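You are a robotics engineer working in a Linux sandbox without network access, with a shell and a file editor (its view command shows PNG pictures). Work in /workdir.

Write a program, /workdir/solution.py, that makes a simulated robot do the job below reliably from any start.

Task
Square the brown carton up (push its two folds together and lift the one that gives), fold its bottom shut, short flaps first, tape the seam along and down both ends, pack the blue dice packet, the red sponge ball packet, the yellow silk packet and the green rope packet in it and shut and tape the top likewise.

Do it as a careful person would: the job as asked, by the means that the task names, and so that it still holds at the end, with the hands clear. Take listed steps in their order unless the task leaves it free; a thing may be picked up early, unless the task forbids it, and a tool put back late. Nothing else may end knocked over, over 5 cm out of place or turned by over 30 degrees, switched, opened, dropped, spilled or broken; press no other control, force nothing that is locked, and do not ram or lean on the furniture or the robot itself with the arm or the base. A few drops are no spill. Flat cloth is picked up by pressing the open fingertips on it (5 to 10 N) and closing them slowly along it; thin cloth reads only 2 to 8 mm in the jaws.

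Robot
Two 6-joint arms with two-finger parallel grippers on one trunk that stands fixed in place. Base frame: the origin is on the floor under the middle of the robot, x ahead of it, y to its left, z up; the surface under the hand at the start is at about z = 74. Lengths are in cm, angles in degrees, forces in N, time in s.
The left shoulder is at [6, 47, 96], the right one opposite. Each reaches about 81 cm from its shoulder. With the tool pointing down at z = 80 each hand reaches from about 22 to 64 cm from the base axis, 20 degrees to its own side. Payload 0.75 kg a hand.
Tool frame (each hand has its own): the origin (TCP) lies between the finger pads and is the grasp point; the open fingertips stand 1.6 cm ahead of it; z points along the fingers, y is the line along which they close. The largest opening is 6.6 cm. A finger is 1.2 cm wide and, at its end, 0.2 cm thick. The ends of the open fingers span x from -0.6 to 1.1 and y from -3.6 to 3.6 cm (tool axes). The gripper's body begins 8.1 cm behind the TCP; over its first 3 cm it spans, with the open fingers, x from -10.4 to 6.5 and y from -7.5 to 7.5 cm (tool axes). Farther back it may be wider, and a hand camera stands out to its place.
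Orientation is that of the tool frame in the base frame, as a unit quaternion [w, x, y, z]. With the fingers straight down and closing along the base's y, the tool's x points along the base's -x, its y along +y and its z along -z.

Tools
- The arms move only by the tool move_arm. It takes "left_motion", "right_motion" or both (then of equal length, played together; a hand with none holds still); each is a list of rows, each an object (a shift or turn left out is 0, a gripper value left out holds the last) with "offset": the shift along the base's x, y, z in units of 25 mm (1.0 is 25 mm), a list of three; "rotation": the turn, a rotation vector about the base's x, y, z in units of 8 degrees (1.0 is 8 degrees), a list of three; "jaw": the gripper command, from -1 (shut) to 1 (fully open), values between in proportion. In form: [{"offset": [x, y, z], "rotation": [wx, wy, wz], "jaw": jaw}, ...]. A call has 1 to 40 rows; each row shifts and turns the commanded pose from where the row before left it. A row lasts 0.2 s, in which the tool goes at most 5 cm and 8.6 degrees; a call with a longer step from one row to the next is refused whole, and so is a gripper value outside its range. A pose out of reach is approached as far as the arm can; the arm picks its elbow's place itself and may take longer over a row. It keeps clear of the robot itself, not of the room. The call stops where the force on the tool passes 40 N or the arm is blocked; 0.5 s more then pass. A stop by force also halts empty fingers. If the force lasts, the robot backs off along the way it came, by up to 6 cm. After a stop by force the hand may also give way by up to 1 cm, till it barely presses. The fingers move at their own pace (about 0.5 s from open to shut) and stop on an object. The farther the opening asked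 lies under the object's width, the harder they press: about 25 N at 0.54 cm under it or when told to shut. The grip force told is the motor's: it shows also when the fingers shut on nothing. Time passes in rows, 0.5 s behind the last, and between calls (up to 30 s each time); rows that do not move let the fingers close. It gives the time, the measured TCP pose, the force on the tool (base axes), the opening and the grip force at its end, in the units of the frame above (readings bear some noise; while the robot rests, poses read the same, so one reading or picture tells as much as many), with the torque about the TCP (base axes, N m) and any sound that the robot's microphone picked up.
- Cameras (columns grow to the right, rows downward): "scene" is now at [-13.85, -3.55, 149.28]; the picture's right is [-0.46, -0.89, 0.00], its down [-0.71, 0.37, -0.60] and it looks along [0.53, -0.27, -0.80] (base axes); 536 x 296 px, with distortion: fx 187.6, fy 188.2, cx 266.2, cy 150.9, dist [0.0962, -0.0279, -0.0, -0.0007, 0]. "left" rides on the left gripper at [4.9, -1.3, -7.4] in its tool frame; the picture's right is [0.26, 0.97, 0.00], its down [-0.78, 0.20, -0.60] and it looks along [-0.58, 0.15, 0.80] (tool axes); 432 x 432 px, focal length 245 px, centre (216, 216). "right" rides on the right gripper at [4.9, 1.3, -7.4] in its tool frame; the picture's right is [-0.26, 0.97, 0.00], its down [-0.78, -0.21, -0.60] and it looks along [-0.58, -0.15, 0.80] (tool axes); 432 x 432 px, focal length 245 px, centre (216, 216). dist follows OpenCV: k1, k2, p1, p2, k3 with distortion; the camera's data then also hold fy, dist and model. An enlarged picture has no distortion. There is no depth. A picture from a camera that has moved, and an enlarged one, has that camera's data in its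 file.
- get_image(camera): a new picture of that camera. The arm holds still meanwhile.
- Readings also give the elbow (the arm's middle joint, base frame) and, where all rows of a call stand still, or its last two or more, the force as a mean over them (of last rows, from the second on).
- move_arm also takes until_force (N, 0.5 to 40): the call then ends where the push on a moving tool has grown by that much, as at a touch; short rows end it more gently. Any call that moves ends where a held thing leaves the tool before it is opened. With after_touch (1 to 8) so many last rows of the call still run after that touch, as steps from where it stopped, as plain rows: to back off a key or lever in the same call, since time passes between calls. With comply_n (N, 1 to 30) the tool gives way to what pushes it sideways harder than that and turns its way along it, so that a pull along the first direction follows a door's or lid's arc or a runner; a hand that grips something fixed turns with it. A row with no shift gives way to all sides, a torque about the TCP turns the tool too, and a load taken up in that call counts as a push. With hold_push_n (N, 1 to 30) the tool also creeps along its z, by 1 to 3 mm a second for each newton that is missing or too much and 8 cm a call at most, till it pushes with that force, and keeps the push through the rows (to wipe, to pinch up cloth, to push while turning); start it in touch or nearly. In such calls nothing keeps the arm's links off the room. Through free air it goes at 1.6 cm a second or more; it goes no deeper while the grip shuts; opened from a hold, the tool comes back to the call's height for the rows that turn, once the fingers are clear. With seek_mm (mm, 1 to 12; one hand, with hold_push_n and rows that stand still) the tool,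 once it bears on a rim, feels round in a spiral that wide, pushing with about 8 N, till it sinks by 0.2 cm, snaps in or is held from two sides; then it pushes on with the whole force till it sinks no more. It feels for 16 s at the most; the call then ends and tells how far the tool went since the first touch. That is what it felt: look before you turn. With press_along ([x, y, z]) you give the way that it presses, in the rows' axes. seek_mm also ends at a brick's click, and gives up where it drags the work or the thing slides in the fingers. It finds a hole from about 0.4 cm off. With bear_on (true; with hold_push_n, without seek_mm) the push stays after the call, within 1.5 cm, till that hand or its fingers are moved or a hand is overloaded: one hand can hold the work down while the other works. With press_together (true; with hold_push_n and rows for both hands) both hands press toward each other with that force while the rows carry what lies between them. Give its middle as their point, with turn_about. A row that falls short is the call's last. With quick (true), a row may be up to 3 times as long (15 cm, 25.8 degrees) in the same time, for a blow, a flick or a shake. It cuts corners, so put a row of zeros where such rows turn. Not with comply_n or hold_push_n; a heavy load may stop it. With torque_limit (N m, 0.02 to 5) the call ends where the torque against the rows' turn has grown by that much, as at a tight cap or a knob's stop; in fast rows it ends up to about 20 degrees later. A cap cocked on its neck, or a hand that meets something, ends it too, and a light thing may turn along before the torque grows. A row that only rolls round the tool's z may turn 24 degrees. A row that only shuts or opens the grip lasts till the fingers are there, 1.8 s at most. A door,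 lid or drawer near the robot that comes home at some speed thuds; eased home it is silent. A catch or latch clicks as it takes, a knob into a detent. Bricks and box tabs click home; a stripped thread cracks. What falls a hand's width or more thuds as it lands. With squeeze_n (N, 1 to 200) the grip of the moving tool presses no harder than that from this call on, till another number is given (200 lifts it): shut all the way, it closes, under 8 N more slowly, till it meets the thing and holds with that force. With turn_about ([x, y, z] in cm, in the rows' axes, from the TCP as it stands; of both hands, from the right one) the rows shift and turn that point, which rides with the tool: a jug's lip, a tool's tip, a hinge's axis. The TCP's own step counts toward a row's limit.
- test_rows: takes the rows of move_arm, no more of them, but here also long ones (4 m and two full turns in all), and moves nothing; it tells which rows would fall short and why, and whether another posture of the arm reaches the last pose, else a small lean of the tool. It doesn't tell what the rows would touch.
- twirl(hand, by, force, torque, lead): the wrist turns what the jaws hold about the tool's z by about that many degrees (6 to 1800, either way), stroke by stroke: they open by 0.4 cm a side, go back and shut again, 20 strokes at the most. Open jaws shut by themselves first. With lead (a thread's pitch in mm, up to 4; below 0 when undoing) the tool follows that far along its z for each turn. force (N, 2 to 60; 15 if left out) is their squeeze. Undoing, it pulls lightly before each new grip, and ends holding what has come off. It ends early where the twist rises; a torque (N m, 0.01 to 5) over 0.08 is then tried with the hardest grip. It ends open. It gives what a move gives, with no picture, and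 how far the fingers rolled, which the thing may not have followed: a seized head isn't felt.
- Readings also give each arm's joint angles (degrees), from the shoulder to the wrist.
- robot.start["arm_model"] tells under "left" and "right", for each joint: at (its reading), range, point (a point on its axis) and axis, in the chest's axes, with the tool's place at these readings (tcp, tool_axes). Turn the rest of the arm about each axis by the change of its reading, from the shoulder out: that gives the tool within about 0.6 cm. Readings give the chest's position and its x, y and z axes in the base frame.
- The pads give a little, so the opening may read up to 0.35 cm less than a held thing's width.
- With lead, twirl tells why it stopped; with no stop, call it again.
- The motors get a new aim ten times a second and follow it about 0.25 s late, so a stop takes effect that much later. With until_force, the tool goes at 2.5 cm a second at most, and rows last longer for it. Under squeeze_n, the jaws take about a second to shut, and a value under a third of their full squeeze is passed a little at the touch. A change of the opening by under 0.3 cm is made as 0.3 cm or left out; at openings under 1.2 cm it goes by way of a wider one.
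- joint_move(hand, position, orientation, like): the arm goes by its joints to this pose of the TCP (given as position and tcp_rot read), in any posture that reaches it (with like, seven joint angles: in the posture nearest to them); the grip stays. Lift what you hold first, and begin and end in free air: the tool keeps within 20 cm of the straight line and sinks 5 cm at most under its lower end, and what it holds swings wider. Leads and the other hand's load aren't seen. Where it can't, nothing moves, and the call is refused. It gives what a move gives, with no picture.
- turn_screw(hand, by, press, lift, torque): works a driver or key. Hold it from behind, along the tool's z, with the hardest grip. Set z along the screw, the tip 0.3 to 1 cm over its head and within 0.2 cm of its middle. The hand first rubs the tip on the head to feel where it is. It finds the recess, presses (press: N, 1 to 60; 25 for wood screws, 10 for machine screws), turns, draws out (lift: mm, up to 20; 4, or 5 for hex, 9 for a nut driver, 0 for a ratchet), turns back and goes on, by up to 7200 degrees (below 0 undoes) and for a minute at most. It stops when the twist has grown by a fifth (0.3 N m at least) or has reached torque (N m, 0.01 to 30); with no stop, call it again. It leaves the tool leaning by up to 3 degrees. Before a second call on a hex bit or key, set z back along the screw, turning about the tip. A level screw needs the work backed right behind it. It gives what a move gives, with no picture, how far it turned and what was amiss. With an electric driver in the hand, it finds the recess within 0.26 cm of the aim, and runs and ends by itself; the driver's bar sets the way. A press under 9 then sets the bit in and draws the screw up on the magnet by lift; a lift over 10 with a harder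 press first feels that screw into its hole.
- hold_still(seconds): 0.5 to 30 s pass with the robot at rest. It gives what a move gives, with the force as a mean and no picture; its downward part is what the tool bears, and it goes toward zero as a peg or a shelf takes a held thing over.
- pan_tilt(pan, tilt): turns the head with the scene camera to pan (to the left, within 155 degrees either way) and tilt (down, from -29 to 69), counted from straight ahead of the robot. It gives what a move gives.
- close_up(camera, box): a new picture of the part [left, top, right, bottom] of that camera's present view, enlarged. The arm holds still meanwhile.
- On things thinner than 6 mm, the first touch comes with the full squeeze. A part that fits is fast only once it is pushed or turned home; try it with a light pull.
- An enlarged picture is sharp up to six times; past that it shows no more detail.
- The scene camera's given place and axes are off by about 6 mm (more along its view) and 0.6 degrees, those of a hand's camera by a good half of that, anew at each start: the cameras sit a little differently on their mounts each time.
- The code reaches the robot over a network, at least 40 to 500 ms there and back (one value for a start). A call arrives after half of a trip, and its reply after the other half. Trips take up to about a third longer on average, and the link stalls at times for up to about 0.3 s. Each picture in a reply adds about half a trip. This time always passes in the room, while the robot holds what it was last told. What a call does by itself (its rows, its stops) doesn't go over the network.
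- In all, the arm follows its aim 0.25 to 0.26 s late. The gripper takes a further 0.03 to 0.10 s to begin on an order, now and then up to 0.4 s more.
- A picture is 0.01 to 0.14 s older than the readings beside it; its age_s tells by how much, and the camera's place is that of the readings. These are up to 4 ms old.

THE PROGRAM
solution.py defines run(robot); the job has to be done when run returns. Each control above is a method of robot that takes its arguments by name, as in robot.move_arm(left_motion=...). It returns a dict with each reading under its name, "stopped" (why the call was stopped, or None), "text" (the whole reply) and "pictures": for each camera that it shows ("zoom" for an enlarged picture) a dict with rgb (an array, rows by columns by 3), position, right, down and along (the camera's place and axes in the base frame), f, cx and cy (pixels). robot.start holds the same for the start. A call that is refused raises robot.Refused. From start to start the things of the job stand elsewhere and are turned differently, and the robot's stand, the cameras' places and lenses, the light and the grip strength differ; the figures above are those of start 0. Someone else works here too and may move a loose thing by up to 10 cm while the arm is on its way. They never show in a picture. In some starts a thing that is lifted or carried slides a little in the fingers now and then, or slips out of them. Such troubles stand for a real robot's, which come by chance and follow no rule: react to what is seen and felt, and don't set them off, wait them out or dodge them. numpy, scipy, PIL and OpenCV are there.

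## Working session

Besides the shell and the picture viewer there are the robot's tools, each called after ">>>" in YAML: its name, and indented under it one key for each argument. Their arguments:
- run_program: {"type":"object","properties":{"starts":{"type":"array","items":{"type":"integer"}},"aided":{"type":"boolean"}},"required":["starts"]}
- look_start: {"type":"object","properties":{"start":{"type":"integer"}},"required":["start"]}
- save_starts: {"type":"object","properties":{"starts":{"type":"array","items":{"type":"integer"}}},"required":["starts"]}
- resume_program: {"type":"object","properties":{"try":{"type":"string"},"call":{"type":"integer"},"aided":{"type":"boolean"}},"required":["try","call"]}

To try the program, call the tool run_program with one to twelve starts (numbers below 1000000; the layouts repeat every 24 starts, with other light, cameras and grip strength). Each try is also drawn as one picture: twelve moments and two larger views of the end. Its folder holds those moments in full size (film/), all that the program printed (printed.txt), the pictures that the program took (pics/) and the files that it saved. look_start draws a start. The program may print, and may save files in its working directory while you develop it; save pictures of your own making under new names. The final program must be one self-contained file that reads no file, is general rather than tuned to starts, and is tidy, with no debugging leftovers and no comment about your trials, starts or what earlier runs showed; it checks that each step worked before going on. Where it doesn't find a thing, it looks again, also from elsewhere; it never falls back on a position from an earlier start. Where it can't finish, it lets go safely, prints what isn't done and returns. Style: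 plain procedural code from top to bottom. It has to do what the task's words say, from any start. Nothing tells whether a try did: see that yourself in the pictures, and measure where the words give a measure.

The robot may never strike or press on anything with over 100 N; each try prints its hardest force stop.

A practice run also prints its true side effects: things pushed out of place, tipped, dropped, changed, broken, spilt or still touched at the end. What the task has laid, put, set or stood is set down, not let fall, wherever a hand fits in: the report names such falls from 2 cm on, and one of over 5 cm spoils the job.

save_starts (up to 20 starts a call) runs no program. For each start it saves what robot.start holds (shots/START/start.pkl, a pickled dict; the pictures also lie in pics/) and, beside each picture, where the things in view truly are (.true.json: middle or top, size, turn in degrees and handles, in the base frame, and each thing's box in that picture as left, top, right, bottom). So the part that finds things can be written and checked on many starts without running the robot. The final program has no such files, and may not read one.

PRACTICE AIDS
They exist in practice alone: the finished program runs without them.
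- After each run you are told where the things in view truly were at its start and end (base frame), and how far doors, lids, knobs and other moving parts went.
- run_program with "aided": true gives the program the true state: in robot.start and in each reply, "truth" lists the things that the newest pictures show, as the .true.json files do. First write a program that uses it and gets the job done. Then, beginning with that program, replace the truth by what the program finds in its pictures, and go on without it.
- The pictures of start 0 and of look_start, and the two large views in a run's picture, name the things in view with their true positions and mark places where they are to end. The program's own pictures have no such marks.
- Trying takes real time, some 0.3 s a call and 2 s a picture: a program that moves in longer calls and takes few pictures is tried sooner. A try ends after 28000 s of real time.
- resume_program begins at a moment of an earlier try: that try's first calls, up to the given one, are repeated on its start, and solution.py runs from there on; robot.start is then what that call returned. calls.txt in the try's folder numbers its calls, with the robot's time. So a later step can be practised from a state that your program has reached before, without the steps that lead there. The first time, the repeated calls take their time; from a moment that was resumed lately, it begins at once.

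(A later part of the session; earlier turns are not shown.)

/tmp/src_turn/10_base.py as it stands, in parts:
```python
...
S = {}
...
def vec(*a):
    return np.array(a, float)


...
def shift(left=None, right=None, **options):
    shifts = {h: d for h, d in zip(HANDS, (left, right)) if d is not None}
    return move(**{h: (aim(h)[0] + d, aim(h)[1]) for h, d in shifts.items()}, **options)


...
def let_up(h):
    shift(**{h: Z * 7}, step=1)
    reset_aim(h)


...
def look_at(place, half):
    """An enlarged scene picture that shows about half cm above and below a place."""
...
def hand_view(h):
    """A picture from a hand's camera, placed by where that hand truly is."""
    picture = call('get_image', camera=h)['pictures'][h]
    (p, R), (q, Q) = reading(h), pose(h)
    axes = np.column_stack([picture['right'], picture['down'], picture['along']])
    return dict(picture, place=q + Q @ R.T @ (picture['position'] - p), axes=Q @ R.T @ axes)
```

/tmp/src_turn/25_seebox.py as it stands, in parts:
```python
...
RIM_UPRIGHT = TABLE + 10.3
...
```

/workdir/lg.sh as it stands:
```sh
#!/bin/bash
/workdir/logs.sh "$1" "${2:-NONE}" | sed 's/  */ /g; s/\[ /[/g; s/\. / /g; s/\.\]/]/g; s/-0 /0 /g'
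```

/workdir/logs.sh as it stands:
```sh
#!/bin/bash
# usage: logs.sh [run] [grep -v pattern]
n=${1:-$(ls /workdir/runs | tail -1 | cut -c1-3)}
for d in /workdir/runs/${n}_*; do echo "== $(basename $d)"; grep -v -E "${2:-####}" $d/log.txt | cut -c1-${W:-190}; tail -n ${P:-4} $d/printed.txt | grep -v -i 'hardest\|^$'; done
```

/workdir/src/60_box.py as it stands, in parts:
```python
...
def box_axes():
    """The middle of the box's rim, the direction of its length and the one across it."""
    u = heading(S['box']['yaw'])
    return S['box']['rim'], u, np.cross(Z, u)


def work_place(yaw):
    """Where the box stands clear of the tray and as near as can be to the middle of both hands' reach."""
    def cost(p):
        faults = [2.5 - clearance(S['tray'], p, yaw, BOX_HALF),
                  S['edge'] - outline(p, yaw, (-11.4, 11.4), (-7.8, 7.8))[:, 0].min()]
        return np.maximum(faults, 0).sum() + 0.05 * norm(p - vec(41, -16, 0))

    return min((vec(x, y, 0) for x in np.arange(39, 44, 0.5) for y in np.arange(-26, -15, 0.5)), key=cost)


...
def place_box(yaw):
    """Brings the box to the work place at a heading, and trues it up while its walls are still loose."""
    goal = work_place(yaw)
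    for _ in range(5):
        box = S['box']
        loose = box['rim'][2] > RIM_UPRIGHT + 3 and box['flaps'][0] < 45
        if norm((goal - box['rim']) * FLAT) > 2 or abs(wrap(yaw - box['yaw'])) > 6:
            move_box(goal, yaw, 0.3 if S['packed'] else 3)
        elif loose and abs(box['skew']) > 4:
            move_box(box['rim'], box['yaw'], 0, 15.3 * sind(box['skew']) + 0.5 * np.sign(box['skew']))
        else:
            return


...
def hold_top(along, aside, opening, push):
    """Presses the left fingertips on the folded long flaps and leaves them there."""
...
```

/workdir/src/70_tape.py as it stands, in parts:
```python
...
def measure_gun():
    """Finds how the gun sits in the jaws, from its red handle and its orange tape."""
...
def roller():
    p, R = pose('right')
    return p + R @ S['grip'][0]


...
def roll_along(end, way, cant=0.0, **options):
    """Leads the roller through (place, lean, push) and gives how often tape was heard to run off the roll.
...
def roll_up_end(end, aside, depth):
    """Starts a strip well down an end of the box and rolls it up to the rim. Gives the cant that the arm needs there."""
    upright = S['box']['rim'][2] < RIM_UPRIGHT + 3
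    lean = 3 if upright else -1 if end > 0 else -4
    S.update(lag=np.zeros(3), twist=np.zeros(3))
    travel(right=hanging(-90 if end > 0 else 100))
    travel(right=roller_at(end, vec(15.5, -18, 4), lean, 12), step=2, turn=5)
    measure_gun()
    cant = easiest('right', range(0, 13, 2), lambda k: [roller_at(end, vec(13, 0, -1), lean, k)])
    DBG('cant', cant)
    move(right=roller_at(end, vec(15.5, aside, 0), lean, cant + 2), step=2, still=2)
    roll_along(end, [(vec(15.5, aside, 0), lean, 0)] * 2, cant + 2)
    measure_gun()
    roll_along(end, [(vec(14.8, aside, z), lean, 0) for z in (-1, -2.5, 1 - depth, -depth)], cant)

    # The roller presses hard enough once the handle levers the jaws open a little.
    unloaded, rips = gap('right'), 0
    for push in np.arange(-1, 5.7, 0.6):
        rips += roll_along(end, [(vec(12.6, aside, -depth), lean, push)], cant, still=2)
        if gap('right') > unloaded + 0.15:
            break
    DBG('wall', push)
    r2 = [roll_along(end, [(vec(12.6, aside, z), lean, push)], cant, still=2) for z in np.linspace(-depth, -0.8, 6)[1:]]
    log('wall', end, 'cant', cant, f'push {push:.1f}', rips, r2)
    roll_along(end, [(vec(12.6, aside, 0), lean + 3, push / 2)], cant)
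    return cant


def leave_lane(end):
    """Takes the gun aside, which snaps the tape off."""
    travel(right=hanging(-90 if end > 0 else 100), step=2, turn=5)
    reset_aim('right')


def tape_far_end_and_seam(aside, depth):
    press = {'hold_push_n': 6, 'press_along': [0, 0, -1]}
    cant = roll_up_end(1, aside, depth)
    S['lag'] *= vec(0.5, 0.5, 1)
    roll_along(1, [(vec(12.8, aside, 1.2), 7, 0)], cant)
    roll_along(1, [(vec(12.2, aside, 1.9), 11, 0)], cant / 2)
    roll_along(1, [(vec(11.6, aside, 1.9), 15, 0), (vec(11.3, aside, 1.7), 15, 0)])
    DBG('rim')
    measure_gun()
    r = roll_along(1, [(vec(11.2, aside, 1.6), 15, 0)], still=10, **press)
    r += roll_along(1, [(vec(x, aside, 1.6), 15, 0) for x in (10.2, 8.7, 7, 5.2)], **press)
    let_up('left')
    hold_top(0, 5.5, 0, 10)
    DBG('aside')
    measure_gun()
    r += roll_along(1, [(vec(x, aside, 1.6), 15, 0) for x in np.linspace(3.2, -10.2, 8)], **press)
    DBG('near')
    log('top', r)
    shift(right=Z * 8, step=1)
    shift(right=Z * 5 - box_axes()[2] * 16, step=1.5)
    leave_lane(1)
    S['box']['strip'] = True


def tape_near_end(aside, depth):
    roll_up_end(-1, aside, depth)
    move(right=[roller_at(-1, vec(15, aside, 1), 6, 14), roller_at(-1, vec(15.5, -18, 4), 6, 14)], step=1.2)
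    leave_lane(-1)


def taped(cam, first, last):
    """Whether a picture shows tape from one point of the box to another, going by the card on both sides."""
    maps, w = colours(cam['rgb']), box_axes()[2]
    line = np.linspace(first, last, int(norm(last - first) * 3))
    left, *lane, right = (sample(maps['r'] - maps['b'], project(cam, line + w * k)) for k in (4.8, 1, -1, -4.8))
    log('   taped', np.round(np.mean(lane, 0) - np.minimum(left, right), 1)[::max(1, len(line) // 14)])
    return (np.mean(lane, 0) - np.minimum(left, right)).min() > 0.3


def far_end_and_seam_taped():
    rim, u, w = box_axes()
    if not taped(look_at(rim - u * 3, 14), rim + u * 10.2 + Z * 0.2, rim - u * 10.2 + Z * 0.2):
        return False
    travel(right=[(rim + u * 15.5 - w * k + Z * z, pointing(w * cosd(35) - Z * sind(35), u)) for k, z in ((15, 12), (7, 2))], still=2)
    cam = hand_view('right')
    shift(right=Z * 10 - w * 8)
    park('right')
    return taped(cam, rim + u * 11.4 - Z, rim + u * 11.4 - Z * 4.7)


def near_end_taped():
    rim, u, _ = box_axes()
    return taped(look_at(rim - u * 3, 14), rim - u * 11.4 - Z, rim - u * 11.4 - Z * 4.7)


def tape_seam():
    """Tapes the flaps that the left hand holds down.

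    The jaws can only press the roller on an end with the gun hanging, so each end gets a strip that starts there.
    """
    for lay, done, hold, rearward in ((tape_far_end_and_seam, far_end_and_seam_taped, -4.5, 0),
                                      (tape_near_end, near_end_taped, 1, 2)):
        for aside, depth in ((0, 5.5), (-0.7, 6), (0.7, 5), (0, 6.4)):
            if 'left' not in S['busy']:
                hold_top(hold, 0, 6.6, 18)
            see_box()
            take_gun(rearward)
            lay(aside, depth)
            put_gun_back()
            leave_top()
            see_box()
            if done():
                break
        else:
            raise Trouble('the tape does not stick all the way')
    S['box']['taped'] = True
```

View /workdir/view/a.png

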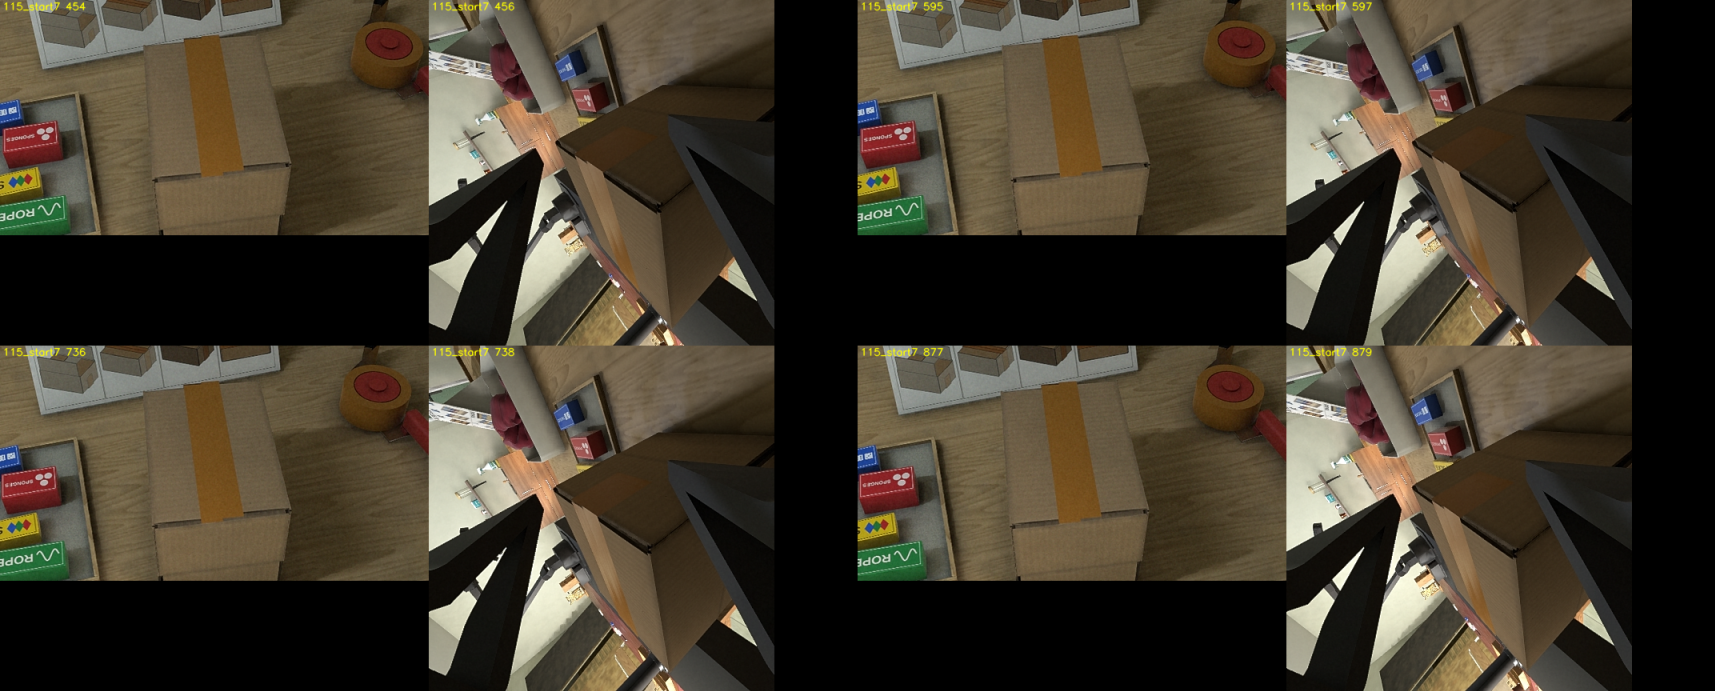

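```bash
cd /workdir; cat dev/off.py | head -40; ./lg.sh 115 '] A ' | sed -n '/115_start7/,$p' | sed -n '/\[343\] cant/,/\[458\] far/p' | cut -c1-130 | grep -v 'wall \[\|rim t\|aside t'
```

```text
# offline helpers
import sys,glob,pickle,os,io
sys.path.insert(0,'/workdir/dev')
for _f in sorted(glob.glob('/workdir/src/*.py')): exec(compile(open(_f).read(),_f,'exec'))
np.set_printoptions(precision=2,suppress=True,linewidth=200)
from PIL import Image
def recs(d,**flt):
    out=[]
    for f in sorted(glob.glob(f'/workdir/runs/{d}/p[0-9]*.pkl')):
        r=pickle.load(open(f,'rb')); r['dir']=f.split('/')[-2]
        if all((v in r[k] if k=='by' else r.get(k)==v) for k,v in flt.items()): out.append(r)
    return out
def use(r):
    S.update(r['S']); S['reply']=r['reply']
    return camera(r['pic'],S['lens']) if r['cam']=='scene' else r['pic']
def tile(ims,cols,out='/workdir/view/a.png',scale=1):
    h=max(i.shape[0] for i in ims); w=max(i.shape[1] for i in ims); rows=-(-len(ims)//cols)
    M=np.zeros((rows*h,cols*w,3),np.uint8)
    for k,i in enumerate(ims):
        if i.ndim==2: i=np.repeat(i[...,None],3,2)
        M[k//cols*h:k//cols*h+i.shape[0],k%cols*w:k%cols*w+i.shape[1]]=np.clip(i,0,255)
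    if scale!=1: M=cv2.resize(M,None,fx=scale,fy=scale,interpolation=cv2.INTER_AREA if scale<1 else cv2.INTER_CUBIC)
    Image.fromarray(M).save(out)
def line(im,cam,P,col=(0,255,0),closed=False,k=1):
    uv=project(cam,np.array(P))*k+(k-1)/2
    cv2.polylines(im,[np.round(uv*16).astype(np.int32)],closed,col,1,cv2.LINE_AA,4)
def text(im,s,col=(255,255,0),at=(3,12)):
    cv2.putText(im,str(s),at,cv2.FONT_HERSHEY_SIMPLEX,.42,col,1,cv2.LINE_AA)

def offcal(R):
    global look_at
    keep=look_at; views=[]
    for r in R:
        h=r['tag'] if r['tag'] in HANDS else None
        if 'sight' in r['by']: h=min(HANDS,key=lambda h:abs(r['reply'][h+'_position'][2]-89))
        if h:
            cam=use(r); look_at=lambda *a:cam; views.append(sight(h))
    look_at=keep
    return fit_errors(views)

[343] cant [10] t=613.6 | l p[35 -16.6 92.8] e[0.5 -1.3 -0.4] a5.6 F[0 -1.7 20.8] g6.55 | r p[55.4 -39.6 113.8] e[0.3 0.2 -1.2] a2
[343] A bbf=89 btf=8 bw=88 fbf=90 ftf=0 lbf=92 ltf=0 lw=92 rbf=93 rtf=0 rw=92 [38.8, -23.6, 86.6] -9.0 90
[346] [15.5 0 0 ] -1 e[15.1 0.2 -1.3] T[14 0.7 -0.2] l-4 c13 q86 sw52 pry0 g2.16 b[0 0] -9 F[-19 -7 -12] L21 
[348] [15.5 0 0 ] -1 e[15.3 0 -0.6] T[14.2 0.3 0.5] l-3 c12 q87 sw52 pry0 g2.16 b[0 0] -9 F[-18 -7 -13] L21 
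[349] seat [50.9 -1 -0.7 -2.2] 75 true tilt 102 est 78.6
[351] [14.8 0 -1 ] -1 e[15 -0.1 -1.8] T[13.5 0.4 -0.9] l-4 c10 q86 sw51 pry0 g2.16 b[0 0] -9 F[19 7 4] L21 
[353] [14.8 0 -2.5] -1 e[14.9 -0.2 -3.5] T[13.2 0.3 -2.5] l-5 c10 q84 sw52 pry0 g2.16 b[0 0] -9 F[27 10 2] L20 
[355] [14.8 0 -4.5] -1 e[14.9 -0.3 -4.9] T[13.4 0.4 -4 ] l-3 c10 q81 sw52 pry0 g2.16 b[0 0] -9 F[26 8 1] L20 
[357] [14.8 0 -5.5] -1 e[14.8 -0.1 -5.6] T[13.3 0.6 -4.6] l-4 c11 q79 sw52 pry0 g2.16 b[0 0] -9 F[25 9 1] L21 
[359] [12.6 0 -5.5] -1 e[14 0 -5.5] T[12.4 0.5 -4.6] l-3 c11 q77 sw52 pry1 g2.16 b[0 0] -9 F[23 9 -1] L21 
[361] [12.6 0 -5.5] -1 e[14 -0.2 -5.5] T[12.7 0.5 -4.5] l-1 c11 q76 sw52 pry0 g2.16 b[0 0] -9 F[24 8 0] L20 
[363] [12.6 0 -5.5] -1 e[13.7 -0.3 -5.3] T[12.6 0.5 -4.4] l0 c12 q74 sw52 pry-1 g2.18 b[0 0] -9 F[24 7 -2] L20 
[365] [12.6 0 -5.5] -1 e[13.2 -0.5 -5.3] T[12.6 0.3 -4.6] l2 c11 q73 sw52 pry-2 g2.21 b[0 0] -9 F[24 7 0] L20 R
[367] [12.6 0 -5.5] -1 e[12.5 -0.3 -5.4] T[12.6 0.2 -4.8] l4 c10 q72 sw51 pry-4 g2.26 b[0 0] -9 F[22 6 0] L21 
[369] [12.6 0 -5.5] -1 e[11.9 -0.3 -5.5] T[12.5 0.5 -4.9] l6 c11 q71 sw52 pry-6 g2.29 b[0 0] -9 F[24 6 -1] L21 
[371] [12.6 0 -5.5] -1 e[11.7 -0.5 -5.4] T[12.5 0.3 -4.9] l7 c11 q70 sw52 pry-6 g2.31 b[0 0] -9 F[24 7 -1] L21 
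[373] [12.6 0 -5.5] -1 e[11.7 -0.7 -5.4] T[12.5 0.2 -4.8] l8 c11 q69 sw52 pry-6 g2.31 b[0 0] -9 F[24 7 -2] L21 
[375] [12.6 0 -5.5] -1 e[11.1 -0.6 -5.2] T[12.6 0.2 -4.7] l11 c11 q68 sw52 pry-8 g2.42 b[0 0] -9 F[23 7 -2] L21 
[375] A bbf=89 btf=8 bw=88 fbf=90 ftf=0 lbf=92 ltf=0 lw=92 rbf=93 rtf=0 rw=92 [38.8, -23.6, 86.6] -9.0 90
[377] [12.6 0 -4.6] -1 e[10.8 -0.3 -5.1] T[12.6 0.4 -4.6] l11 c11 q68 sw51 pry-9 g2.44 b[0 -0] -9 F[10 1 -12] L22 
[379] [12.6 0 -3.6] -1 e[10.7 -0.3 -4 ] T[12.5 0.4 -3.4] l11 c10 q70 sw52 pry-9 g2.44 b[0 -0] -9 F[9 1 -11] L21 R
[381] [12.6 0 -2.7] -1 e[10.7 -0.1 -2.9] T[12.5 0.5 -2.2] l11 c10 q71 sw51 pry-9 g2.44 b[0 -0] -9 F[8 1 -12] L21 
[383] [12.6 0 -1.7] -1 e[10.7 0 -1.5] T[12.5 0.5 -1 ] l11 c10 q72 sw51 pry-9 g2.44 b[0 -0] -9 F[6 -1 -11] L21 R
[385] [12.6 0 -0.8] -1 e[10.7 0.1 -0.3] T[12.6 0.8 0.2] l11 c11 q74 sw52 pry-9 g2.44 b[0 -0] -9 F[6 0 -8] L21 
[385] wall 1 cant 10 push 3.8 1 [0, 1, 0, 1, 0]
[387] [12.6 0 0 ] 2 e[10.3 1.1 0.3] T[12 1.7 0.9] l11 c11 q73 sw52 pry-9 g2.42 b[0 -0] -9 F[0 -3 -7] L21 
[389] [12.8 0 1.2] 7 e[12.4 0.5 0.9] T[11.5 0.8 1.3] l7 c10 q72 sw51 pry-2 g2.21 b[0 -0] -9 F[2 -1 -8] L21 
[391] [12.2 0 1.9] 11 e[11.9 0.3 1.3] T[10.4 0.5 1.7] l8 c5 q71 sw51 pry0 g2.18 b[0 -0] -9 F[9 4 -5] L21 
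[393] [11.6 0 1.9] 15 e[11.1 0.1 1.5] T[9.7 0.1 1.8] l12 c-1 q70 sw51 pry0 g2.16 b[0 -0] -9 F[3 2 -10] L21 
[395] [11.3 0 1.7] 15 e[11.3 0.4 2.1] T[9.8 0.4 2.4] l13 c0 q69 sw50 pry0 g2.16 b[0 -0] -9 F[16 12 4] L21 
[395] A bbf=89 btf=8 bw=88 fbf=90 ftf=0 lbf=92 ltf=0 lw=92 rbf=93 rtf=0 rw=92 [38.8, -23.7, 86.6] -9.0 90
[396] seat [50.4 -1.8 -0.8 -2 ] 65 true tilt 90 est 89.8
[398] [11.2 0 1.6] 15 e[11.5 0.3 0.5] T[9.9 0.4 1.5] l15 c1 q64 sw50 pry0 g2.16 b[0 -0] -9 F[11 7 7] L22 R
[400] [10.2 0 1.6] 15 e[11 0 0.5] T[9.3 0 1.5] l14 c0 q64 sw50 pry0 g2.16 b[0 -0] -9 F[13 8 6] L22 
[402] [8.7 0 1.6] 15 e[9.1 0 0.5] T[7.4 0.1 1.5] l14 c1 q63 sw50 pry0 g2.16 b[0 -0] -9 F[11 7 8] L22 R
[404] [7 0 1.6] 15 e[7.3 0 0.5] T[5.7 0 1.4] l13 c0 q63 sw50 pry0 g2.16 b[0 -0] -9 F[10 7 9] L22 R
[406] [5.2 0 1.6] 15 e[5.2 0 0.5] T[3.6 0.2 1.4] l13 c0 q62 sw50 pry0 g2.16 b[0 -0] -9 F[10 7 7] L22 R
[418] A bbf=90 btf=7 bw=88 fbf=90 ftf=1 lbf=92 ltf=0 lw=92 rbf=93 rtf=0 rw=92 [38.8, -23.8, 86.6] -9.0 90
[419] seat [49.1 -2.2 -0.8 -0.1] 72 true tilt 89 est 88.6
[421] [3.2 0 1.6] 15 e[3.4 -0.1 0.1] T[2.5 0.3 1.5] l16 c0 q57 sw49 pry0 g2.16 b[0 -0.1] -9 F[9 7 8] L13 
[423] [1.3 0 1.6] 15 e[1.4 0.1 0.2] T[0.3 0.3 1.5] l15 c0 q56 sw49 pry0 g2.16 b[0 -0.1] -9 F[8 7 8] L12 R
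[425] [-0.6 0 1.6] 15 e[-0.6 0.1 0.2] T[-1.7 0.5 1.5] l15 c1 q55 sw49 pry0 g2.16 b[0 -0.1] -9 F[8 7 8] L13 R
[427] [-2.5 0 1.6] 15 e[-2.6 0 0.2] T[-3.6 0.3 1.5] l15 c0 q54 sw49 pry0 g2.16 b[0 -0.1] -9 F[8 8 8] L12 R
[429] [-4.5 0 1.6] 15 e[-4.4 0 0.2] T[-5.4 0.2 1.5] l15 c0 q54 sw49 pry0 g2.16 b[0 -0.1] -9 F[7 6 8] L13 R
[431] [-6.4 0 1.6] 15 e[-6.4 0.1 0.2] T[-7.5 0.3 1.5] l15 c0 q53 sw49 pry0 g2.16 b[0 -0.1] -9 F[5 6 8] L11 R
[433] [-8.3 0 1.6] 15 e[-8.2 0 0.2] T[-9.2 0.2 1.5] l15 c0 q52 sw49 pry0 g2.16 b[0 -0.1] -9 F[7 6 8] L12 R
[435] [-10.2 0 1.6] 15 e[-11.2 -0.1 -0.2] T[-11.9 0 1 ] l14 c0 q52 sw49 pry-1 g2.16 b[0 -0.1] -9 F[1 2 0] L12 
[435] near t=696.2 | l p[40.4 -10.1 92.9] e[0.2 -0.5 -1.5] a1.6 F[-0.3 -0.2 12.5] g0.0 | r p[26.6 -12.4 113.4] e[0 0.3 -4.3] a0.9 
[435] A bbf=90 btf=7 bw=88 fbf=90 ftf=1 lbf=92 ltf=0 lw=92 rbf=93 rtf=0 rw=92 [38.8, -23.8, 86.6] -9.0 90
[435] top 10
[437] >> heard: snap
[443] laid t=725.3 | l p[40.4 -10.1 92.9] e[0.2 -0.4 -1.5] a1.7 F[1.5 -1 12.2] g0.0 | r p[45.2 -54.6 75.9] e[-0.3 0.1 -0.3] a0.6 F
[443] A bbf=90 btf=6 bw=88 fbf=90 ftf=1 lbf=92 ltf=0 lw=92 rbf=93 rtf=0 rw=92 [38.8, -23.8, 86.6] -9.0 90
[453] box [39.4 -16.5 91.6] -8 fit 0.73 err [-0.3 0.2] 1 skew -3/-2 [90 90 90 90] [93 92 90 90]
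[454] taped [0.9 0.8 0.8 0.8 0.9 0.8 0.8 0.9 0.8 0.9 0.8 0.8 0.8 0.9 0.8 0.8]
[458] taped [0.3 0.3 0.2 0.2 0.2 0.2 0.2 0.2 0.2 0.2 0.2]
[458] far_end_and_seam_taped False
```

```bash
cd /workdir; cat src/20_see.py src/25_seebox.py
```

```text
# ---------------------------------------------------------------- finding things in pictures

# Length, width and height of each packet.
PACKETS = {'blue': (8.5, 4.2, 2.8), 'red': (7.8, 4.6, 3.8), 'yellow': (11, 3.6, 2.4), 'green': (9.5, 4, 3.4)}
TRAY_FLOOR = TABLE + 0.6


def block(x, y, z):
    return np.array([(a, b, c) for a in x for b in y for c in z], float)


def drum(x, y, radius, z):
    return np.array([vec(x, y, c) + heading(a) * radius for a in range(0, 360, 15) for c in z])


# The tape gun in its own axes: x from the handle to the roller, z along the roll's axis.
GUN_HANDLE = block((-15.35, -3.3), (-2.9, -0.7), (-1.5, 1.5))
GUN_HUB = drum(3.5, 0.75, 3.7, (2.5,))
GUN_ROLL = drum(3.5, 0.75, 5.5, (-2.4, 2.4))
GUN_ROLLER = vec(14.1, -5.0, 0)
GUN_TAPE = np.vstack([drum(14.1, -5.0, 1.25, (-2.4, 2.4)), block((7.6,), (4.4,), (-2.4, 2.4))])
GUN_HEIGHT = TABLE + 2.9


def colours(rgb):
    """Maps of what each pixel of a picture looks like, mostly from 0 to 1."""
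    logs = np.log(cv2.GaussianBlur(rgb.astype(np.float32), (0, 0), 0.7) + 4)
    r, b = logs[..., 0] - logs[..., 1], logs[..., 2] - logs[..., 1]
    light = np.log(rgb.astype(np.float32).sum(-1) + 12)

    def over(v, width=0.2):
        return np.clip(0.5 + v / width, 0, 1)

    wood = S.get('wood', vec(0.24, -0.45))
    unlike = np.hypot(r - wood[0], b - wood[1])
    return {'blue': over(-0.1 - r) * over(b - 0.25),
            'red': over(r - 0.68),
            'yellow': over(-0.95 - b, 0.4) * over(0.38 - r, 0.1),
            'green': over(-0.22 - r) * over(-0.1 - b),
            'orange': over(r - wood[0] - 0.1, 0.1) * over(wood[1] - 0.15 - b, 0.15),
            'robot': over(0.25 - np.hypot(r, b), 0.1) * over(S.get('glow', 5.7) - 0.5 - light),
            'other': np.clip(unlike / 0.25, 0, 1),
            'card': np.clip((r + b - wood.sum()) / 0.07, -1, 2) * over(0.2 - unlike, 0.1),
            'slot': np.clip(cv2.morphologyEx(light, cv2.MORPH_BLACKHAT, np.ones((11, 11))) / 0.5, 0, 1),
            'light': light, 'r': r, 'b': b}


def sample(image, uv):
    return ndimage.map_coordinates(image, [uv[..., 1], uv[..., 0]], order=1, mode='nearest')


def plan_view(cam, image, middle, half, cell):
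    """A map of the picture laid out on the level plane through middle: rows along x, columns along y."""
    x, y = np.mgrid[-half[0]:half[0] + 1, -half[1]:half[1] + 1] * cell
    uv = project(cam, middle + np.stack([x, y, 0 * x], -1)).astype(np.float32)
    return cv2.remap(np.float32(image), uv[..., 0], uv[..., 1], cv2.INTER_LINEAR, borderMode=cv2.BORDER_REPLICATE)


def match(cam, model, middle, reach, yaws, cell):
    """The place near middle and the turn at which a model fits a picture best, and how well.

    The model lists (map, weight, convex solids): inside the solids' outline that map is high.
    """
    maps = colours(cam['rgb'])
    size = max(np.linalg.norm(s, axis=1).max() for _, _, solids in model for s in solids)
    half = int(1.2 * size / cell) + 10
    span = (np.ones(2) * reach / cell).astype(int)
    views = [plan_view(cam, maps[name], middle, span + half, cell) for name, _, _ in model]
    best = None, None, -np.inf
    for yaw in yaws:
        score = 0
        for view, (_, weight, solids) in zip(views, model):
            mask = np.zeros((2 * half + 1,) * 2, np.uint8)
            for solid in solids:
                rays = middle + solid @ rot(Z, yaw).T - cam['place']
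                shadow = cam['place'] + rays * (middle[2] - cam['place'][2]) / rays[:, 2:] - middle
                corners = np.round((shadow[:, 1::-1] / cell + half) * 16).astype(np.int32)
                cv2.fillConvexPoly(mask, cv2.convexHull(corners), 255, cv2.LINE_AA, 4)
            mask = mask.astype(np.float32) / 255
            band = mask - cv2.GaussianBlur(mask, (0, 0), 4)
            score = score + cv2.matchTemplate(view, band, cv2.TM_CCORR) * weight / (band * mask).sum()
        if score.max() > best[2]:
            at = np.unravel_index(score.argmax(), score.shape) - span
            best = middle + vec(*at, 0) * cell, float(yaw), float(score.max())
    return best


def silhouette(cam, solids):
    """How much of each pixel some convex solids cover."""
    mask = np.zeros(cam['rgb'].shape[:2], np.uint8)
    for solid in solids:
        corners = np.round(project(cam, solid) * 16).astype(np.int32)
        cv2.fillConvexPoly(mask, cv2.convexHull(corners), 255, cv2.LINE_AA, 4)
    return mask.astype(np.float32) / 255


def climb(score, x, steps, rounds=9):
    """Goes uphill from x in random directions, in steps that shrink from round to round."""
    chance, best = np.random.default_rng(0), score(x)
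    for size in np.geomspace(1, 0.06, rounds):
        for _ in range(14 * len(x)):
            step = chance.normal(size=len(x)) * steps * size * (chance.random(len(x)) < 0.6)
            for trial in (x + step, x - step):
                value = score(trial)
                if value > best:
                    x, best = trial, value
                    break
    return x, best


def locate(model, middle, reach, yaws, half, least):
    """Finds a model in a wide picture and measures it in a close one. None if it is not there."""
    cam = look_at(middle, min(34, half + 0.6 * np.max(reach)))
    place, yaw, _ = match(cam, model, middle, reach, yaws, 0.4)
    place, yaw, _ = match(cam, model, place, 3, yaw + np.arange(-9, 10, 3), 0.2)
    if np.max(reach) > 6:
        cam = look_at(place, half)
    place, yaw, score = match(cam, model, place, 1.5, yaw + np.arange(-4, 4.1, 1), 0.12)
    return (place, yaw) if score > least else None


def flat_model():
    slots = [block((-3.75, -3.25), (5.1 * s, 12.4 * s), (0.4,)) for s in (1, -1)]
    crease = block((-3.75, -3.25), (-4.5, 4.5), (0.4,))
    sheet = block((-18.5, 18.5), (-12.45, 12.45), (-0.5, 0))
    return [('card', 0.6, [sheet]), ('slot', 0.5, slots), ('slot', -0.3, [crease])]


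def gun_model():
    return [('red', 0.7, [GUN_HANDLE, GUN_HUB]), ('orange', 0.3, [GUN_ROLL])]


def packet_model(name):
    return [(name, 1, [block(*[(-v / 2, v / 2) for v in PACKETS[name]])])]


def tray_model():
    return [('other', 1, [block((-9.9, 9.9), (-12.9, 12.9), (0,))])]


def find_flat():
    """The middle of the flat carton and the heading from its left fold to its right one."""
    return locate(flat_model(), vec(45, -18, TABLE + 0.7), (18, 28), range(0, 360, 6), 19, 0.3)


def find_gun():
    return locate(gun_model(), vec(47, -42, GUN_HEIGHT), (22, 28), range(0, 360, 10), 14, 0.4)


def gun_lies_at(place, yaw):
    """Whether the gun's roll still shows at its place, with a hand over its handle."""
    model = [('red', 0.5, [GUN_HUB]), ('orange', 0.5, [GUN_ROLL])]
    found, _, score = match(look_at(place, 14), model, place, 5, [yaw], 0.2)
    return score < 0.25 or norm(found - place) < 1.3


def find_packet(name, middle, reach, floor):
    """A packet's middle and the heading of its length."""
    middle = level(middle, floor + PACKETS[name][2] / 2)
    return locate(packet_model(name), middle, reach, range(0, 180, 12), 10, 0.3)


def find_table_edge(cam):
    """The x at which the table's top begins."""
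    middle = vec(30, -20, TABLE)
    maps = colours(cam['rgb'])
    other, light = (np.median(plan_view(cam, maps[k], middle, (24, 40), 0.5), axis=1) for k in ('other', 'light'))
    off = np.flatnonzero((other > 0.7) | (light < np.median(light[-10:]) - 0.6))
    return middle[0] + 0.5 * (off[-1] - 23) if len(off) else middle[0] - 12


# ---------------------------------------------------------------- finding the box

# The box is known by the middle of its rim, the heading of its length, the skew of its short walls and
# how far its four upper flaps are folded in: far short, near short, left long, right long.
RIM_UPSIDE_DOWN = TABLE + 17.6
RIM_UPRIGHT = TABLE + 10.3
SLANTS = 16


def line_maps(rgb):
    """For each slant of a line in the picture, how plainly an edge of that slant runs through each pixel."""
    maps = colours(rgb)
    layers = np.dstack([maps['light'], 2 * maps['r'], 2 * maps['b']])
    y, x = np.mgrid[-10:11, -10:11]
    steps = []
    for a in np.arange(SLANTS) * 180 / SLANTS:
        along, across = x * cosd(a) + y * sind(a), y * cosd(a) - x * sind(a)
        kernel = across * np.exp(-(along / 4.5) ** 2 / 2 - (across / 0.9) ** 2 / 2)
        steps.append(np.linalg.norm(cv2.filter2D(layers, -1, kernel / np.abs(kernel).sum()), axis=2))
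    steps = np.array(steps)
    plain = steps ** 2 / (steps ** 2 + (3 * np.median(steps)) ** 2)
    clear = 1 - cv2.dilate(cv2.medianBlur(maps['robot'], 5), np.ones((7, 7)))
    return (plain - 0.6 * ndimage.gaussian_filter(plain, (0, 7, 7)) - 0.1) * clear


def panels(box):
    """The middles and the two half sides of the four walls and the four upper flaps."""
    u, w = heading(box['yaw']), heading(box['yaw'] + 90)
    rim, up, depth = box['rim'], Z, box['rim'][2] - TABLE
    if box['lying']:
        rim, up, w, depth = level(rim - w * 5.05, TABLE + 0.2 + 7.65 * cosd(box['skew'])), -w, Z, 17.5
    v = w * cosd(box['skew']) + u * sind(box['skew'])
    out = u * cosd(box['skew']) - w * sind(box['skew'])
    hinges = rim + np.array([u * 11.2, u * -11.2, v * 7.65, v * -7.65])
    halves = np.array([v * 7.65] * 2 + [u * 11.2] * 2)
    flaps = 3.7 * (np.outer(cosd(box['flaps']), up) - sind(box['flaps'])[:, None] * [out, -out, w, -w])
    if box.get('strip'):
        flaps[2:] *= 0.71
    return (np.vstack([hinges - up * depth / 2, hinges + flaps - np.outer((0.35, 0.35, 0, 0), up)]),
            np.vstack([halves, halves * 0.975]), np.vstack([[up * depth / 2] * 4, flaps]))


def box_edges(cam, box):
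    """Points along the edges of the box that a camera sees, their slant in the picture and their weight."""
    middles, a, b = panels(box)
    t = np.linspace(-0.9, 0.9, 10)[:, None, None]
    points = np.array([middles + a + b * t, middles - a + b * t, middles + b + a * t, middles - b + a * t])
    steps = np.diff(project(cam, points[:, [0, -1]]), axis=1) / 9
    weights = np.ones((4, 10, 8)) * np.linalg.norm(steps, axis=-1)
    weights[:2, :, :4] *= 0.5
    weights[2, :, :4] *= np.minimum(1, 0.1 + np.abs(box['flaps']) / 45)
    weights[3, :, 4:] = 0
    weights[..., 4:6] *= min(box['flaps'][2:]) < 75
    slants = np.round(np.arctan2(steps[..., 1], steps[..., 0]) * SLANTS / np.pi).astype(int) % SLANTS
    rays, normals = points.reshape(-1, 3) - cam['place'], np.cross(a, b)
    reach = ((middles - cam['place']) * normals).sum(1) / (rays @ normals.T + 1e-9)
    hidden = reach < 0.997
    for side in (a, b):
        hidden &= np.abs(reach * (rays @ side.T) - ((middles - cam['place']) * side).sum(1)) < (side ** 2).sum(1)
    shown = ~hidden.any(1) & (weights.ravel() > 0)
    return points.reshape(-1, 3)[shown], np.repeat(slants, 10, axis=1).ravel()[shown], weights.ravel()[shown]


def fit_box(cam, expected, reach, turn, bent):
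    """The box that explains a picture best within a reach and a turn of the expected one, and how well.

    bent lists the flaps that may stand far from their expected angle.
    """
    sharp = line_maps(cam['rgb'])
    soft = ndimage.gaussian_filter(sharp, (0, 1.6, 1.6))
    scale = 100 * cam['f'] / norm(expected['rim'] - cam['place'])
    shut = min(expected['flaps'][2:]) > 75
    doubt = vec(6, 6, 20, 3 if expected['taped'] else 15, *[25 if k in bent else 4 for k in range(4)])

    def changed(x):
        return dict(expected, rim=expected['rim'] + level(x, 0), yaw=expected['yaw'] + x[2],
                    skew=expected['skew'] + x[3], flaps=expected['flaps'] + x[4:] * [not shut, not shut, 1, 1])

    def score(x, lines=soft):
        points, slants, weights = box_edges(cam, changed(x))
        uv = project(cam, points)
        fit = ndimage.map_coordinates(lines, [slants, uv[:, 1], uv[:, 0]], order=1) @ weights
        return fit / scale - 0.02 * np.log1p((x / doubt) ** 2).sum()

    shifts = np.array([(x, y, 0) for x in np.arange(-reach, reach + 0.1, 0.6) for y in np.arange(-reach, reach + 0.1, 0.5)])
    rough = []
    for yaw in np.arange(-turn, turn + 1, 3):
        for skew in [0] if expected['taped'] or shut else range(-20, 21, 4):
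            x = vec(0, 0, yaw, skew - expected['skew'], 0, 0, 0, 0)
            points, slants, weights = box_edges(cam, changed(x))
            uv = np.clip(np.round(project(cam, points + shifts[:, None])).astype(int), 0, np.array(soft.shape[:0:-1]) - 1)
            x[:2] = shifts[(soft[slants, uv[..., 1], uv[..., 0]] @ weights).argmax(), :2]
            rough.append(x)
    fits = []
    for x in sorted(rough, key=score)[-5:]:
        for k in range(4, 8):
            angles = np.arange(-60, 121, 4) - expected['flaps'][k - 4]
            x = max((np.r_[x[:k], a, x[k + 1:]] for a in [0, *angles]), key=score)
        x, _ = climb(score, x, vec(0.5, 0.5, 2, 3, 4, 4, 4, 4), 2)
        fits.append(climb(lambda x: score(x, sharp), x, vec(0.25, 0.25, 1, 1.5, 3, 3, 3, 3), 3))
    x, fit = max(fits, key=lambda f: f[1])
    return changed(x), fit


def find_box(box, bent=()):
    """The box as the scene camera shows it, if it is in about the given state; else None."""
    for turn in (15, 9, 9):
        cam = look_at(level(box['rim'], box['rim'][2] - 3), 22)
        found, fit = fit_box(cam, box, 10 if turn > 9 else 3, turn, bent)
        if norm(found['rim'] - box['rim']) < 5 and abs(found['yaw'] - box['yaw']) < turn - 2:
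            break
        box = dict(box, rim=found['rim'], yaw=found['yaw'])
    return dict(found, fit=fit) if fit > (0.33 if min(box['flaps'][2:]) > 75 else 0.5) else None


def likeliest_box(*states):
    """The box in the first of some states if that fits plainly, or else in the one that fits best."""
    found = []
    for state in states:
        found += filter(None, [find_box(state)])
        if found and found[0]['fit'] > 0.7:
            break
    return max(found, key=lambda box: box['fit'], default=None)


def see_box(*bent):
    S['box'] = insist('the box as it should stand now', find_box, S['box'], bent)
```

```bash
cd /workdir; python3 - <<'E'
import re
p='src/70_tape.py'; s=open(p).read()
a=s.index('def tape_far_end_and_seam'); b=s.index('def tape_near_end')
s=s[:a]+'''def tape_far_end_and_seam(aside, depth):
    press = {'hold_push_n': 6, 'press_along': [0, 0, -1]}
    cant = roll_up_end(1, aside, depth)
    S['lag'] *= vec(0.5, 0.5, 1)
    roll_along(1, [(vec(12.8, aside, 1.2), 7, 0)], cant)
    roll_along(1, [(vec(12.2, aside, 2), 11, 0)], cant / 2)
    roll_along(1, [(vec(x, aside, 2), 15, 0) for x in (11.4, 10.9)])
    measure_gun()

    # The roller has to come down close behind the rim, and may slip off it.
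    for x in (10.8, 9.6):
        roll_along(1, [(vec(x, aside, 2), 15, 0)])
        roll_along(1, [(vec(x, aside, 1.6), 15, 0)], still=10, **press)
        if roller()[2] > S['box']['rim'][2] - 0.3:
            break
        roll_along(1, [(vec(12.8, aside, 2.2), 15, 0)] * 3)
    roll_along(1, [(vec(x, aside, 1.6), 15, 0) for x in (8.6, 7, 5.2)], **press)
    let_up('left')
    hold_top(0, 5.5, 0, 10)
    measure_gun()
    top = roller()[2]
    for x in (3.2, 1.3, -0.6, -2.5, -4.4, -6.3, -8.2, -9.4, -10.3):
        roll_along(1, [(vec(x, aside, 1.6), 15, 0)], **press)
        if roller()[2] < top - 0.6:
            break
    shift(right=Z * 8, step=1)
    shift(right=Z * 5 - box_axes()[2] * 16, step=1.5)
    leave_lane(1)
    S['box']['strip'] = True


'''+s[b:]
s=s.replace('''def taped(cam, first, last):''','''def taped(cam, first, last, plain):''')
s=s.replace("(np.mean(lane, 0) - np.minimum(left, right)).min() > 0.3","(np.mean(lane, 0) - np.minimum(left, right)).min() > plain")
s=s.replace("np.round(np.mean(lane, 0) - np.minimum(left, right), 1)[::max(1, len(line) // 14)]","np.round(100 * (np.mean(lane, 0) - np.minimum(left, right))).astype(int)[::max(1, len(line) // 14)]")
s=s.replace("rim - u * 10.2 + Z * 0.2):","rim - u * 10.2 + Z * 0.2, 0.3):")
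s=s.replace("return taped(cam, rim + u * 11.4 - Z, rim + u * 11.4 - Z * 4.7)","return taped(cam, *tail(1), 0.11)")
s=s.replace('''    rim, u, _ = box_axes()
    return taped(look_at(rim - u * 3, 14), rim - u * 11.4 - Z, rim - u * 11.4 - Z * 4.7)''','''    rim, u, _ = box_axes()
    return taped(look_at(rim - u * 3, 14), *tail(-1), 0.3)''')
s=s.replace('''def far_end_and_seam_taped''','''def tail(end):
    """Where tape has to show on an end of the box. On the upright box it meets the bottom's tape."""
    rim, u, _ = box_axes()
    return [rim + u * end * 11.4 - Z * depth for depth in (1, 6 if upright() else 4.7)]


def far_end_and_seam_taped''')
s=s.replace('''    upright = S['box']['rim'][2] < RIM_UPRIGHT + 3
    lean = 3 if upright else''','''    lean = 3 if upright() else''')
s=s.replace("((0, 5.5), (-0.7, 6), (0.7, 5), (0, 6.4))","((-0.4, 5.5), (-0.9, 6), (0.3, 5), (-0.4, 6.4))")
open(p,'w').write(s)
p='src/60_box.py'; s=open(p).read()
s=s.replace('''def work_place(yaw):''','''def upright():
    return S['box']['rim'][2] < RIM_UPRIGHT + 3


def work_place(yaw):''')
s=s.replace("loose = box['rim'][2] > RIM_UPRIGHT + 3 and","loose = not upright() and")
open(p,'w').write(s)
p='dev/off.py'; s=open(p).read()
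s=s.replace("if r['cam']=='scene' else r['pic']","if r['cam']=='scene' else hview(r)")
s+='''
def hview(r):
    global call
    keep=call; call=lambda *a,**k:{'pictures':{r['cam']:r['pic']}}
    try: return hand_view(r['cam']) if 'offsets' in S else r['pic']
    finally: call=keep
'''
open(p,'w').write(s)
E
./go.sh end "dict(tape=1,tape2=1)"; grep '####' runs/115_start*/log.txt | tail -12
```

```text
built
runs/115_start4/log.txt:[203] #### ck short t=392.1
runs/115_start4/log.txt:[235] #### ck tuck t=455.5
runs/115_start4/log.txt:[278] #### ck long t=538.1
runs/115_start4/log.txt:[311] #### ck tape t=595.8
runs/115_start7/log.txt:[55] #### ck survey t=101.2
runs/115_start7/log.txt:[67] #### ck room t=101.2
runs/115_start7/log.txt:[67] #### ck square t=101.2
runs/115_start7/log.txt:[173] #### ck stand t=298.7
runs/115_start7/log.txt:[188] #### ck short t=333.9
runs/115_start7/log.txt:[251] #### ck tuck t=447.4
runs/115_start7/log.txt:[294] #### ck long t=522.4
runs/115_start7/log.txt:[327] #### ck tape t=576.1
```

>>> resume_program:
  try: "115_start4"
  call: 311
  aided: true

```text
start 4: the program ran to its end; ended at 806 s after 133 calls; force stops 0; side effects: post carton back bottom is still touched; post carton front bottom is still touched; picture: runs/116_start4/film.png
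truly, at the start (base frame, cm): blue dice packet middle [50.9, 4.5, 76.0], turned 3.0 degrees; brown carton inside top [34.7, -18.7, 81.8], turned -8.0 degrees; red sponge ball packet middle [45.3, 11.0, 76.5], turned -2.0 degrees; yellow silk packet middle [50.3, 17.6, 75.8], turned 2.0 degrees; green rope packet middle [46.2, 23.8, 76.3], turned -3.0 degrees; brown carton left bottom flap middle [30.7, -22.3, 74.8], turned to 0.0 degrees (shut 90.0, open 0.0); brown carton front bottom flap middle [34.1, -23.1, 74.2], turned to 0.0 degrees (shut 90.0, open 0.0); brown carton left wall middle [31.8, -13.9, 74.8], turned to 2.0 degrees (shut 90.0, open 0.0); brown carton back bottom flap middle [49.0, -25.1, 75.1], turned to 0.0 degrees (shut 90.0, open 0.0); brown carton back wall middle [50.2, -16.3, 75.1], turned to 178.0 degrees (shut 90.0, open 0.0); brown carton left top flap middle [33.0, -5.4, 74.8], turned to 0.0 degrees (shut 90.0, open 0.0); brown carton front top flap middle [36.5, -5.5, 74.2], turned to 0.0 degrees (shut 90.0, open 0.0); brown carton back top flap middle [51.3, -7.5, 75.1], turned to 0.0 degrees (shut 90.0, open 0.0); red tape gun middle [44.4, -43.8, 76.9], turned 17.0 degrees; stock tray middle [48.3, 14.0, 74.6], turned 0.0 degrees; carton leaflet middle [74.7, -12.8, 87.3], turned -89.0 degrees
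truly, at the end (base frame, cm): brown carton middle [28.7, -22.5, 86.6], turned -3.0 degrees; blue dice packet middle [50.9, 4.5, 76.0], turned 3.0 degrees; brown carton inside top [29.1, -14.8, 91.1], turned -3.0 degrees; red sponge ball packet middle [45.3, 11.0, 76.5], turned -2.0 degrees; yellow silk packet middle [50.3, 17.6, 75.8], turned 2.0 degrees; green rope packet middle [46.2, 23.8, 76.3], turned -3.0 degrees; brown carton left bottom flap middle [21.6, -14.3, 90.9], turned to 97.0 degrees (shut 90.0, open 0.0); brown carton front bottom flap middle [28.9, -18.7, 91.7], turned to 90.6 degrees (shut 90.0, open 0.0); brown carton back bottom flap middle [29.0, -10.9, 91.7], turned to 90.6 degrees (shut 90.0, open 0.0); brown carton left wall middle [17.8, -14.2, 86.6], turned to 91.1 degrees (shut 90.0, open 0.0); brown carton back wall middle [29.2, -7.1, 86.6], turned to 88.9 degrees (shut 90.0, open 0.0); brown carton right bottom flap middle [36.4, -15.3, 90.9], turned to 96.6 degrees (shut 90.0, open 0.0); brown carton left top flap middle [17.8, -14.2, 78.1], turned to 0.1 degrees (shut 90.0, open 0.0); brown carton front top flap middle [28.7, -22.5, 77.8], turned to 0.1 degrees (shut 90.0, open 0.0); brown carton back top flap middle [29.2, -7.2, 77.8], turned to 1.5 degrees (shut 90.0, open 0.0); red tape gun middle [45.6, -51.2, 76.9], turned 16.0 degrees
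truly, parts that move: brown carton left bottom flap turns from 90 (shut) to 0 (open) degrees: 0 at the start, 0 to 172 on the way, 97 at the end; brown carton front bottom flap turns from 90 (shut) to 0 (open) degrees: 0 at the start, -2.4 to 91.2 on the way, 90.6 at the end; brown carton left wall turns from 90 (shut) to 0 (open) degrees: 2 at the start, 2 to 135 on the way, 91.1 at the end; brown carton back bottom flap turns from 90 (shut) to 0 (open) degrees: 0 at the start, -5.8 to 90.6 on the way, 90.6 at the end; brown carton back wall turns from 90 (shut) to 0 (open) degrees: 178 at the start, 45 to 178 on the way, 88.9 at the end; brown carton left top flap turns from 90 (shut) to 0 (open) degrees: 0 at the start, 0 to 0.1 on the way, 0.1 at the end; brown carton front top flap turns from 90 (shut) to 0 (open) degrees: 0 at the start, -9.4 to 3.7 on the way, 0.1 at the end; brown carton back top flap turns from 90 (shut) to 0 (open) degrees: 0 at the start, -1.1 to 12 on the way, 1.5 at the end
```

```bash
cd /workdir; ./lg.sh 116 '] A ' | sed -n '/wall 1/,$p' | cut -c1-130 | head -40
```

```text
[373] wall 1 cant 0 push 5.0 0 [0, 1, 1, 0, 1]
[375] [12.6 -0.4 0 ] 2 e[10.3 0.5 1.6] T[11.2 1.3 1.3] l7 c4 q67 sw42 pry-3 g1.97 b[-0.2 -0.2] -10 F[-7 -6 -6] L21 R
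[377] [12.8 -0.4 1.2] 7 e[12.1 0.3 1.7] T[12.8 1.2 1.3] l8 c4 q68 sw42 pry-2 g1.93 b[-0.2 -0.2] -10 F[-15 -7 -10] L21 
[379] [12.2 -0.4 2 ] 11 e[12.3 -0.1 1 ] T[12.9 0.4 0.6] l10 c2 q66 sw42 pry-2 g1.93 b[-0.2 -0.2] -10 F[17 10 1] L21 
[381] [11.4 -0.4 2 ] 15 e[11.3 -0.2 1.7] T[11.7 0.7 1.3] l14 c3 q60 sw42 pry-2 g1.93 b[-0.2 -0.2] -10 F[16 10 1] L21 
[383] [10.9 -0.4 2 ] 15 e[11.1 -0.4 1.8] T[11.5 0.2 1.4] l15 c2 q60 sw42 pry-2 g1.93 b[-0.2 -0.2] -10 F[16 9 1] L22 
[384] seat [38.7 -0.4 -1.5 -3.6] 53 true tilt 89 est 89.2
[386] [10.8 -0.4 2 ] 15 e[11.1 -0.7 1.8] T[11.1 0.3 1.5] l14 c2 q61 sw42 pry-2 g1.93 b[-0.2 -0.2] -10 F[3 2 -9] L21 
[388] [10.8 -0.4 1.6] 15 e[12 -0.4 1.1] T[11.9 0.7 0.7] l16 c4 q58 sw42 pry-1 g1.93 b[-0.2 -0.2] -10 F[14 8 4] L22 
[390] [8.6 -0.4 1.6] 15 e[12 -1.9 0 ] T[12.5 -0.6 -0.2] l19 c3 q55 sw42 pry-3 g1.97 b[-0.2 -0.2] -10 F[22 8 -1] L22 R
[392] [7 -0.4 1.6] 15 e[9.7 -1.7 -1.2] T[12.7 -2.2 -0.9] l25 c-1 q52 sw39 pry-10 g2.38 b[-0.2 -0.2] -10 F[22 8 0] L22 
[394] [5.2 -0.4 1.6] 15 e[8.1 -0.8 -1.6] T[12.8 -2.1 -0.9] l29 c-1 q49 sw37 pry-14 g2.72 b[-0.3 -0.2] -10 F[22 7 4] L21 
[395] >> heard: snap, rip
[407] seat [37.9 -0.8 -1.5 -4.8] 51 true tilt 90 est 89.8
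[409] [3.2 -0.4 1.6] 15 e[2.4 1 -3 ] T[12.4 0.6 -3.3] l9 c2 q50 sw40 pry-2 g1.92 b[-10.3 0.8] -5 F[7 3 0] L12 
[411] [1.3 -0.4 1.6] 15 e[2.3 -0.2 -4.6] T[12.6 -0.1 -4.9] l14 c2 q46 sw41 pry-3 g1.94 b[-10.3 0.8] -5 F[18 9 -2] L12 R
[413] >> heard: snap
[419] laid t=754.8 | l p[40.8 -11 93.3] e[0.3 -0.1 -1.4] a1.7 F[2.8 -2.9 12.2] g0.0 | r p[40.7 -54.1 76.2] e[0 0 -0] a0.6 F[0.6 0 
[419] A bbf=90 btf=0 bw=89 fbf=90 ftf=1 lbf=97 ltf=0 lw=91 rbf=97 rtf=0 rw=91 [28.7, -23.0, 86.6] -4.0 90
[429] box [29.7 -14.5 91.6] -1 fit 0.43 err [0.7 0.3] 2 skew -1/-1 [90 90 89 90] [97 97 90 90]
[430] box [29.6 -14.4 91.6] -2 fit 0.45 err [0.7 0.4] 1 skew -1/-1 [90 90 88 89] [97 97 90 90]
[431] taped [86 2 1 1 0 -1 0 2 3 0 1 0 -1 1 1 0]
[431] far_end_and_seam_taped False
[442] box [29.6 -14.7 91.6] -3 fit 0.31 err [0.7 0.1] 0 skew -2/-1 [90 90 90 90] [97 97 91 91]
[444] box [29.6 -14.7 91.6] -3 fit 0.32 err [0.7 0.1] 0 skew -1/-1 [90 90 89 89] [97 97 91 91]
[444] TROUBLE I cannot find the box as it should stand now
```

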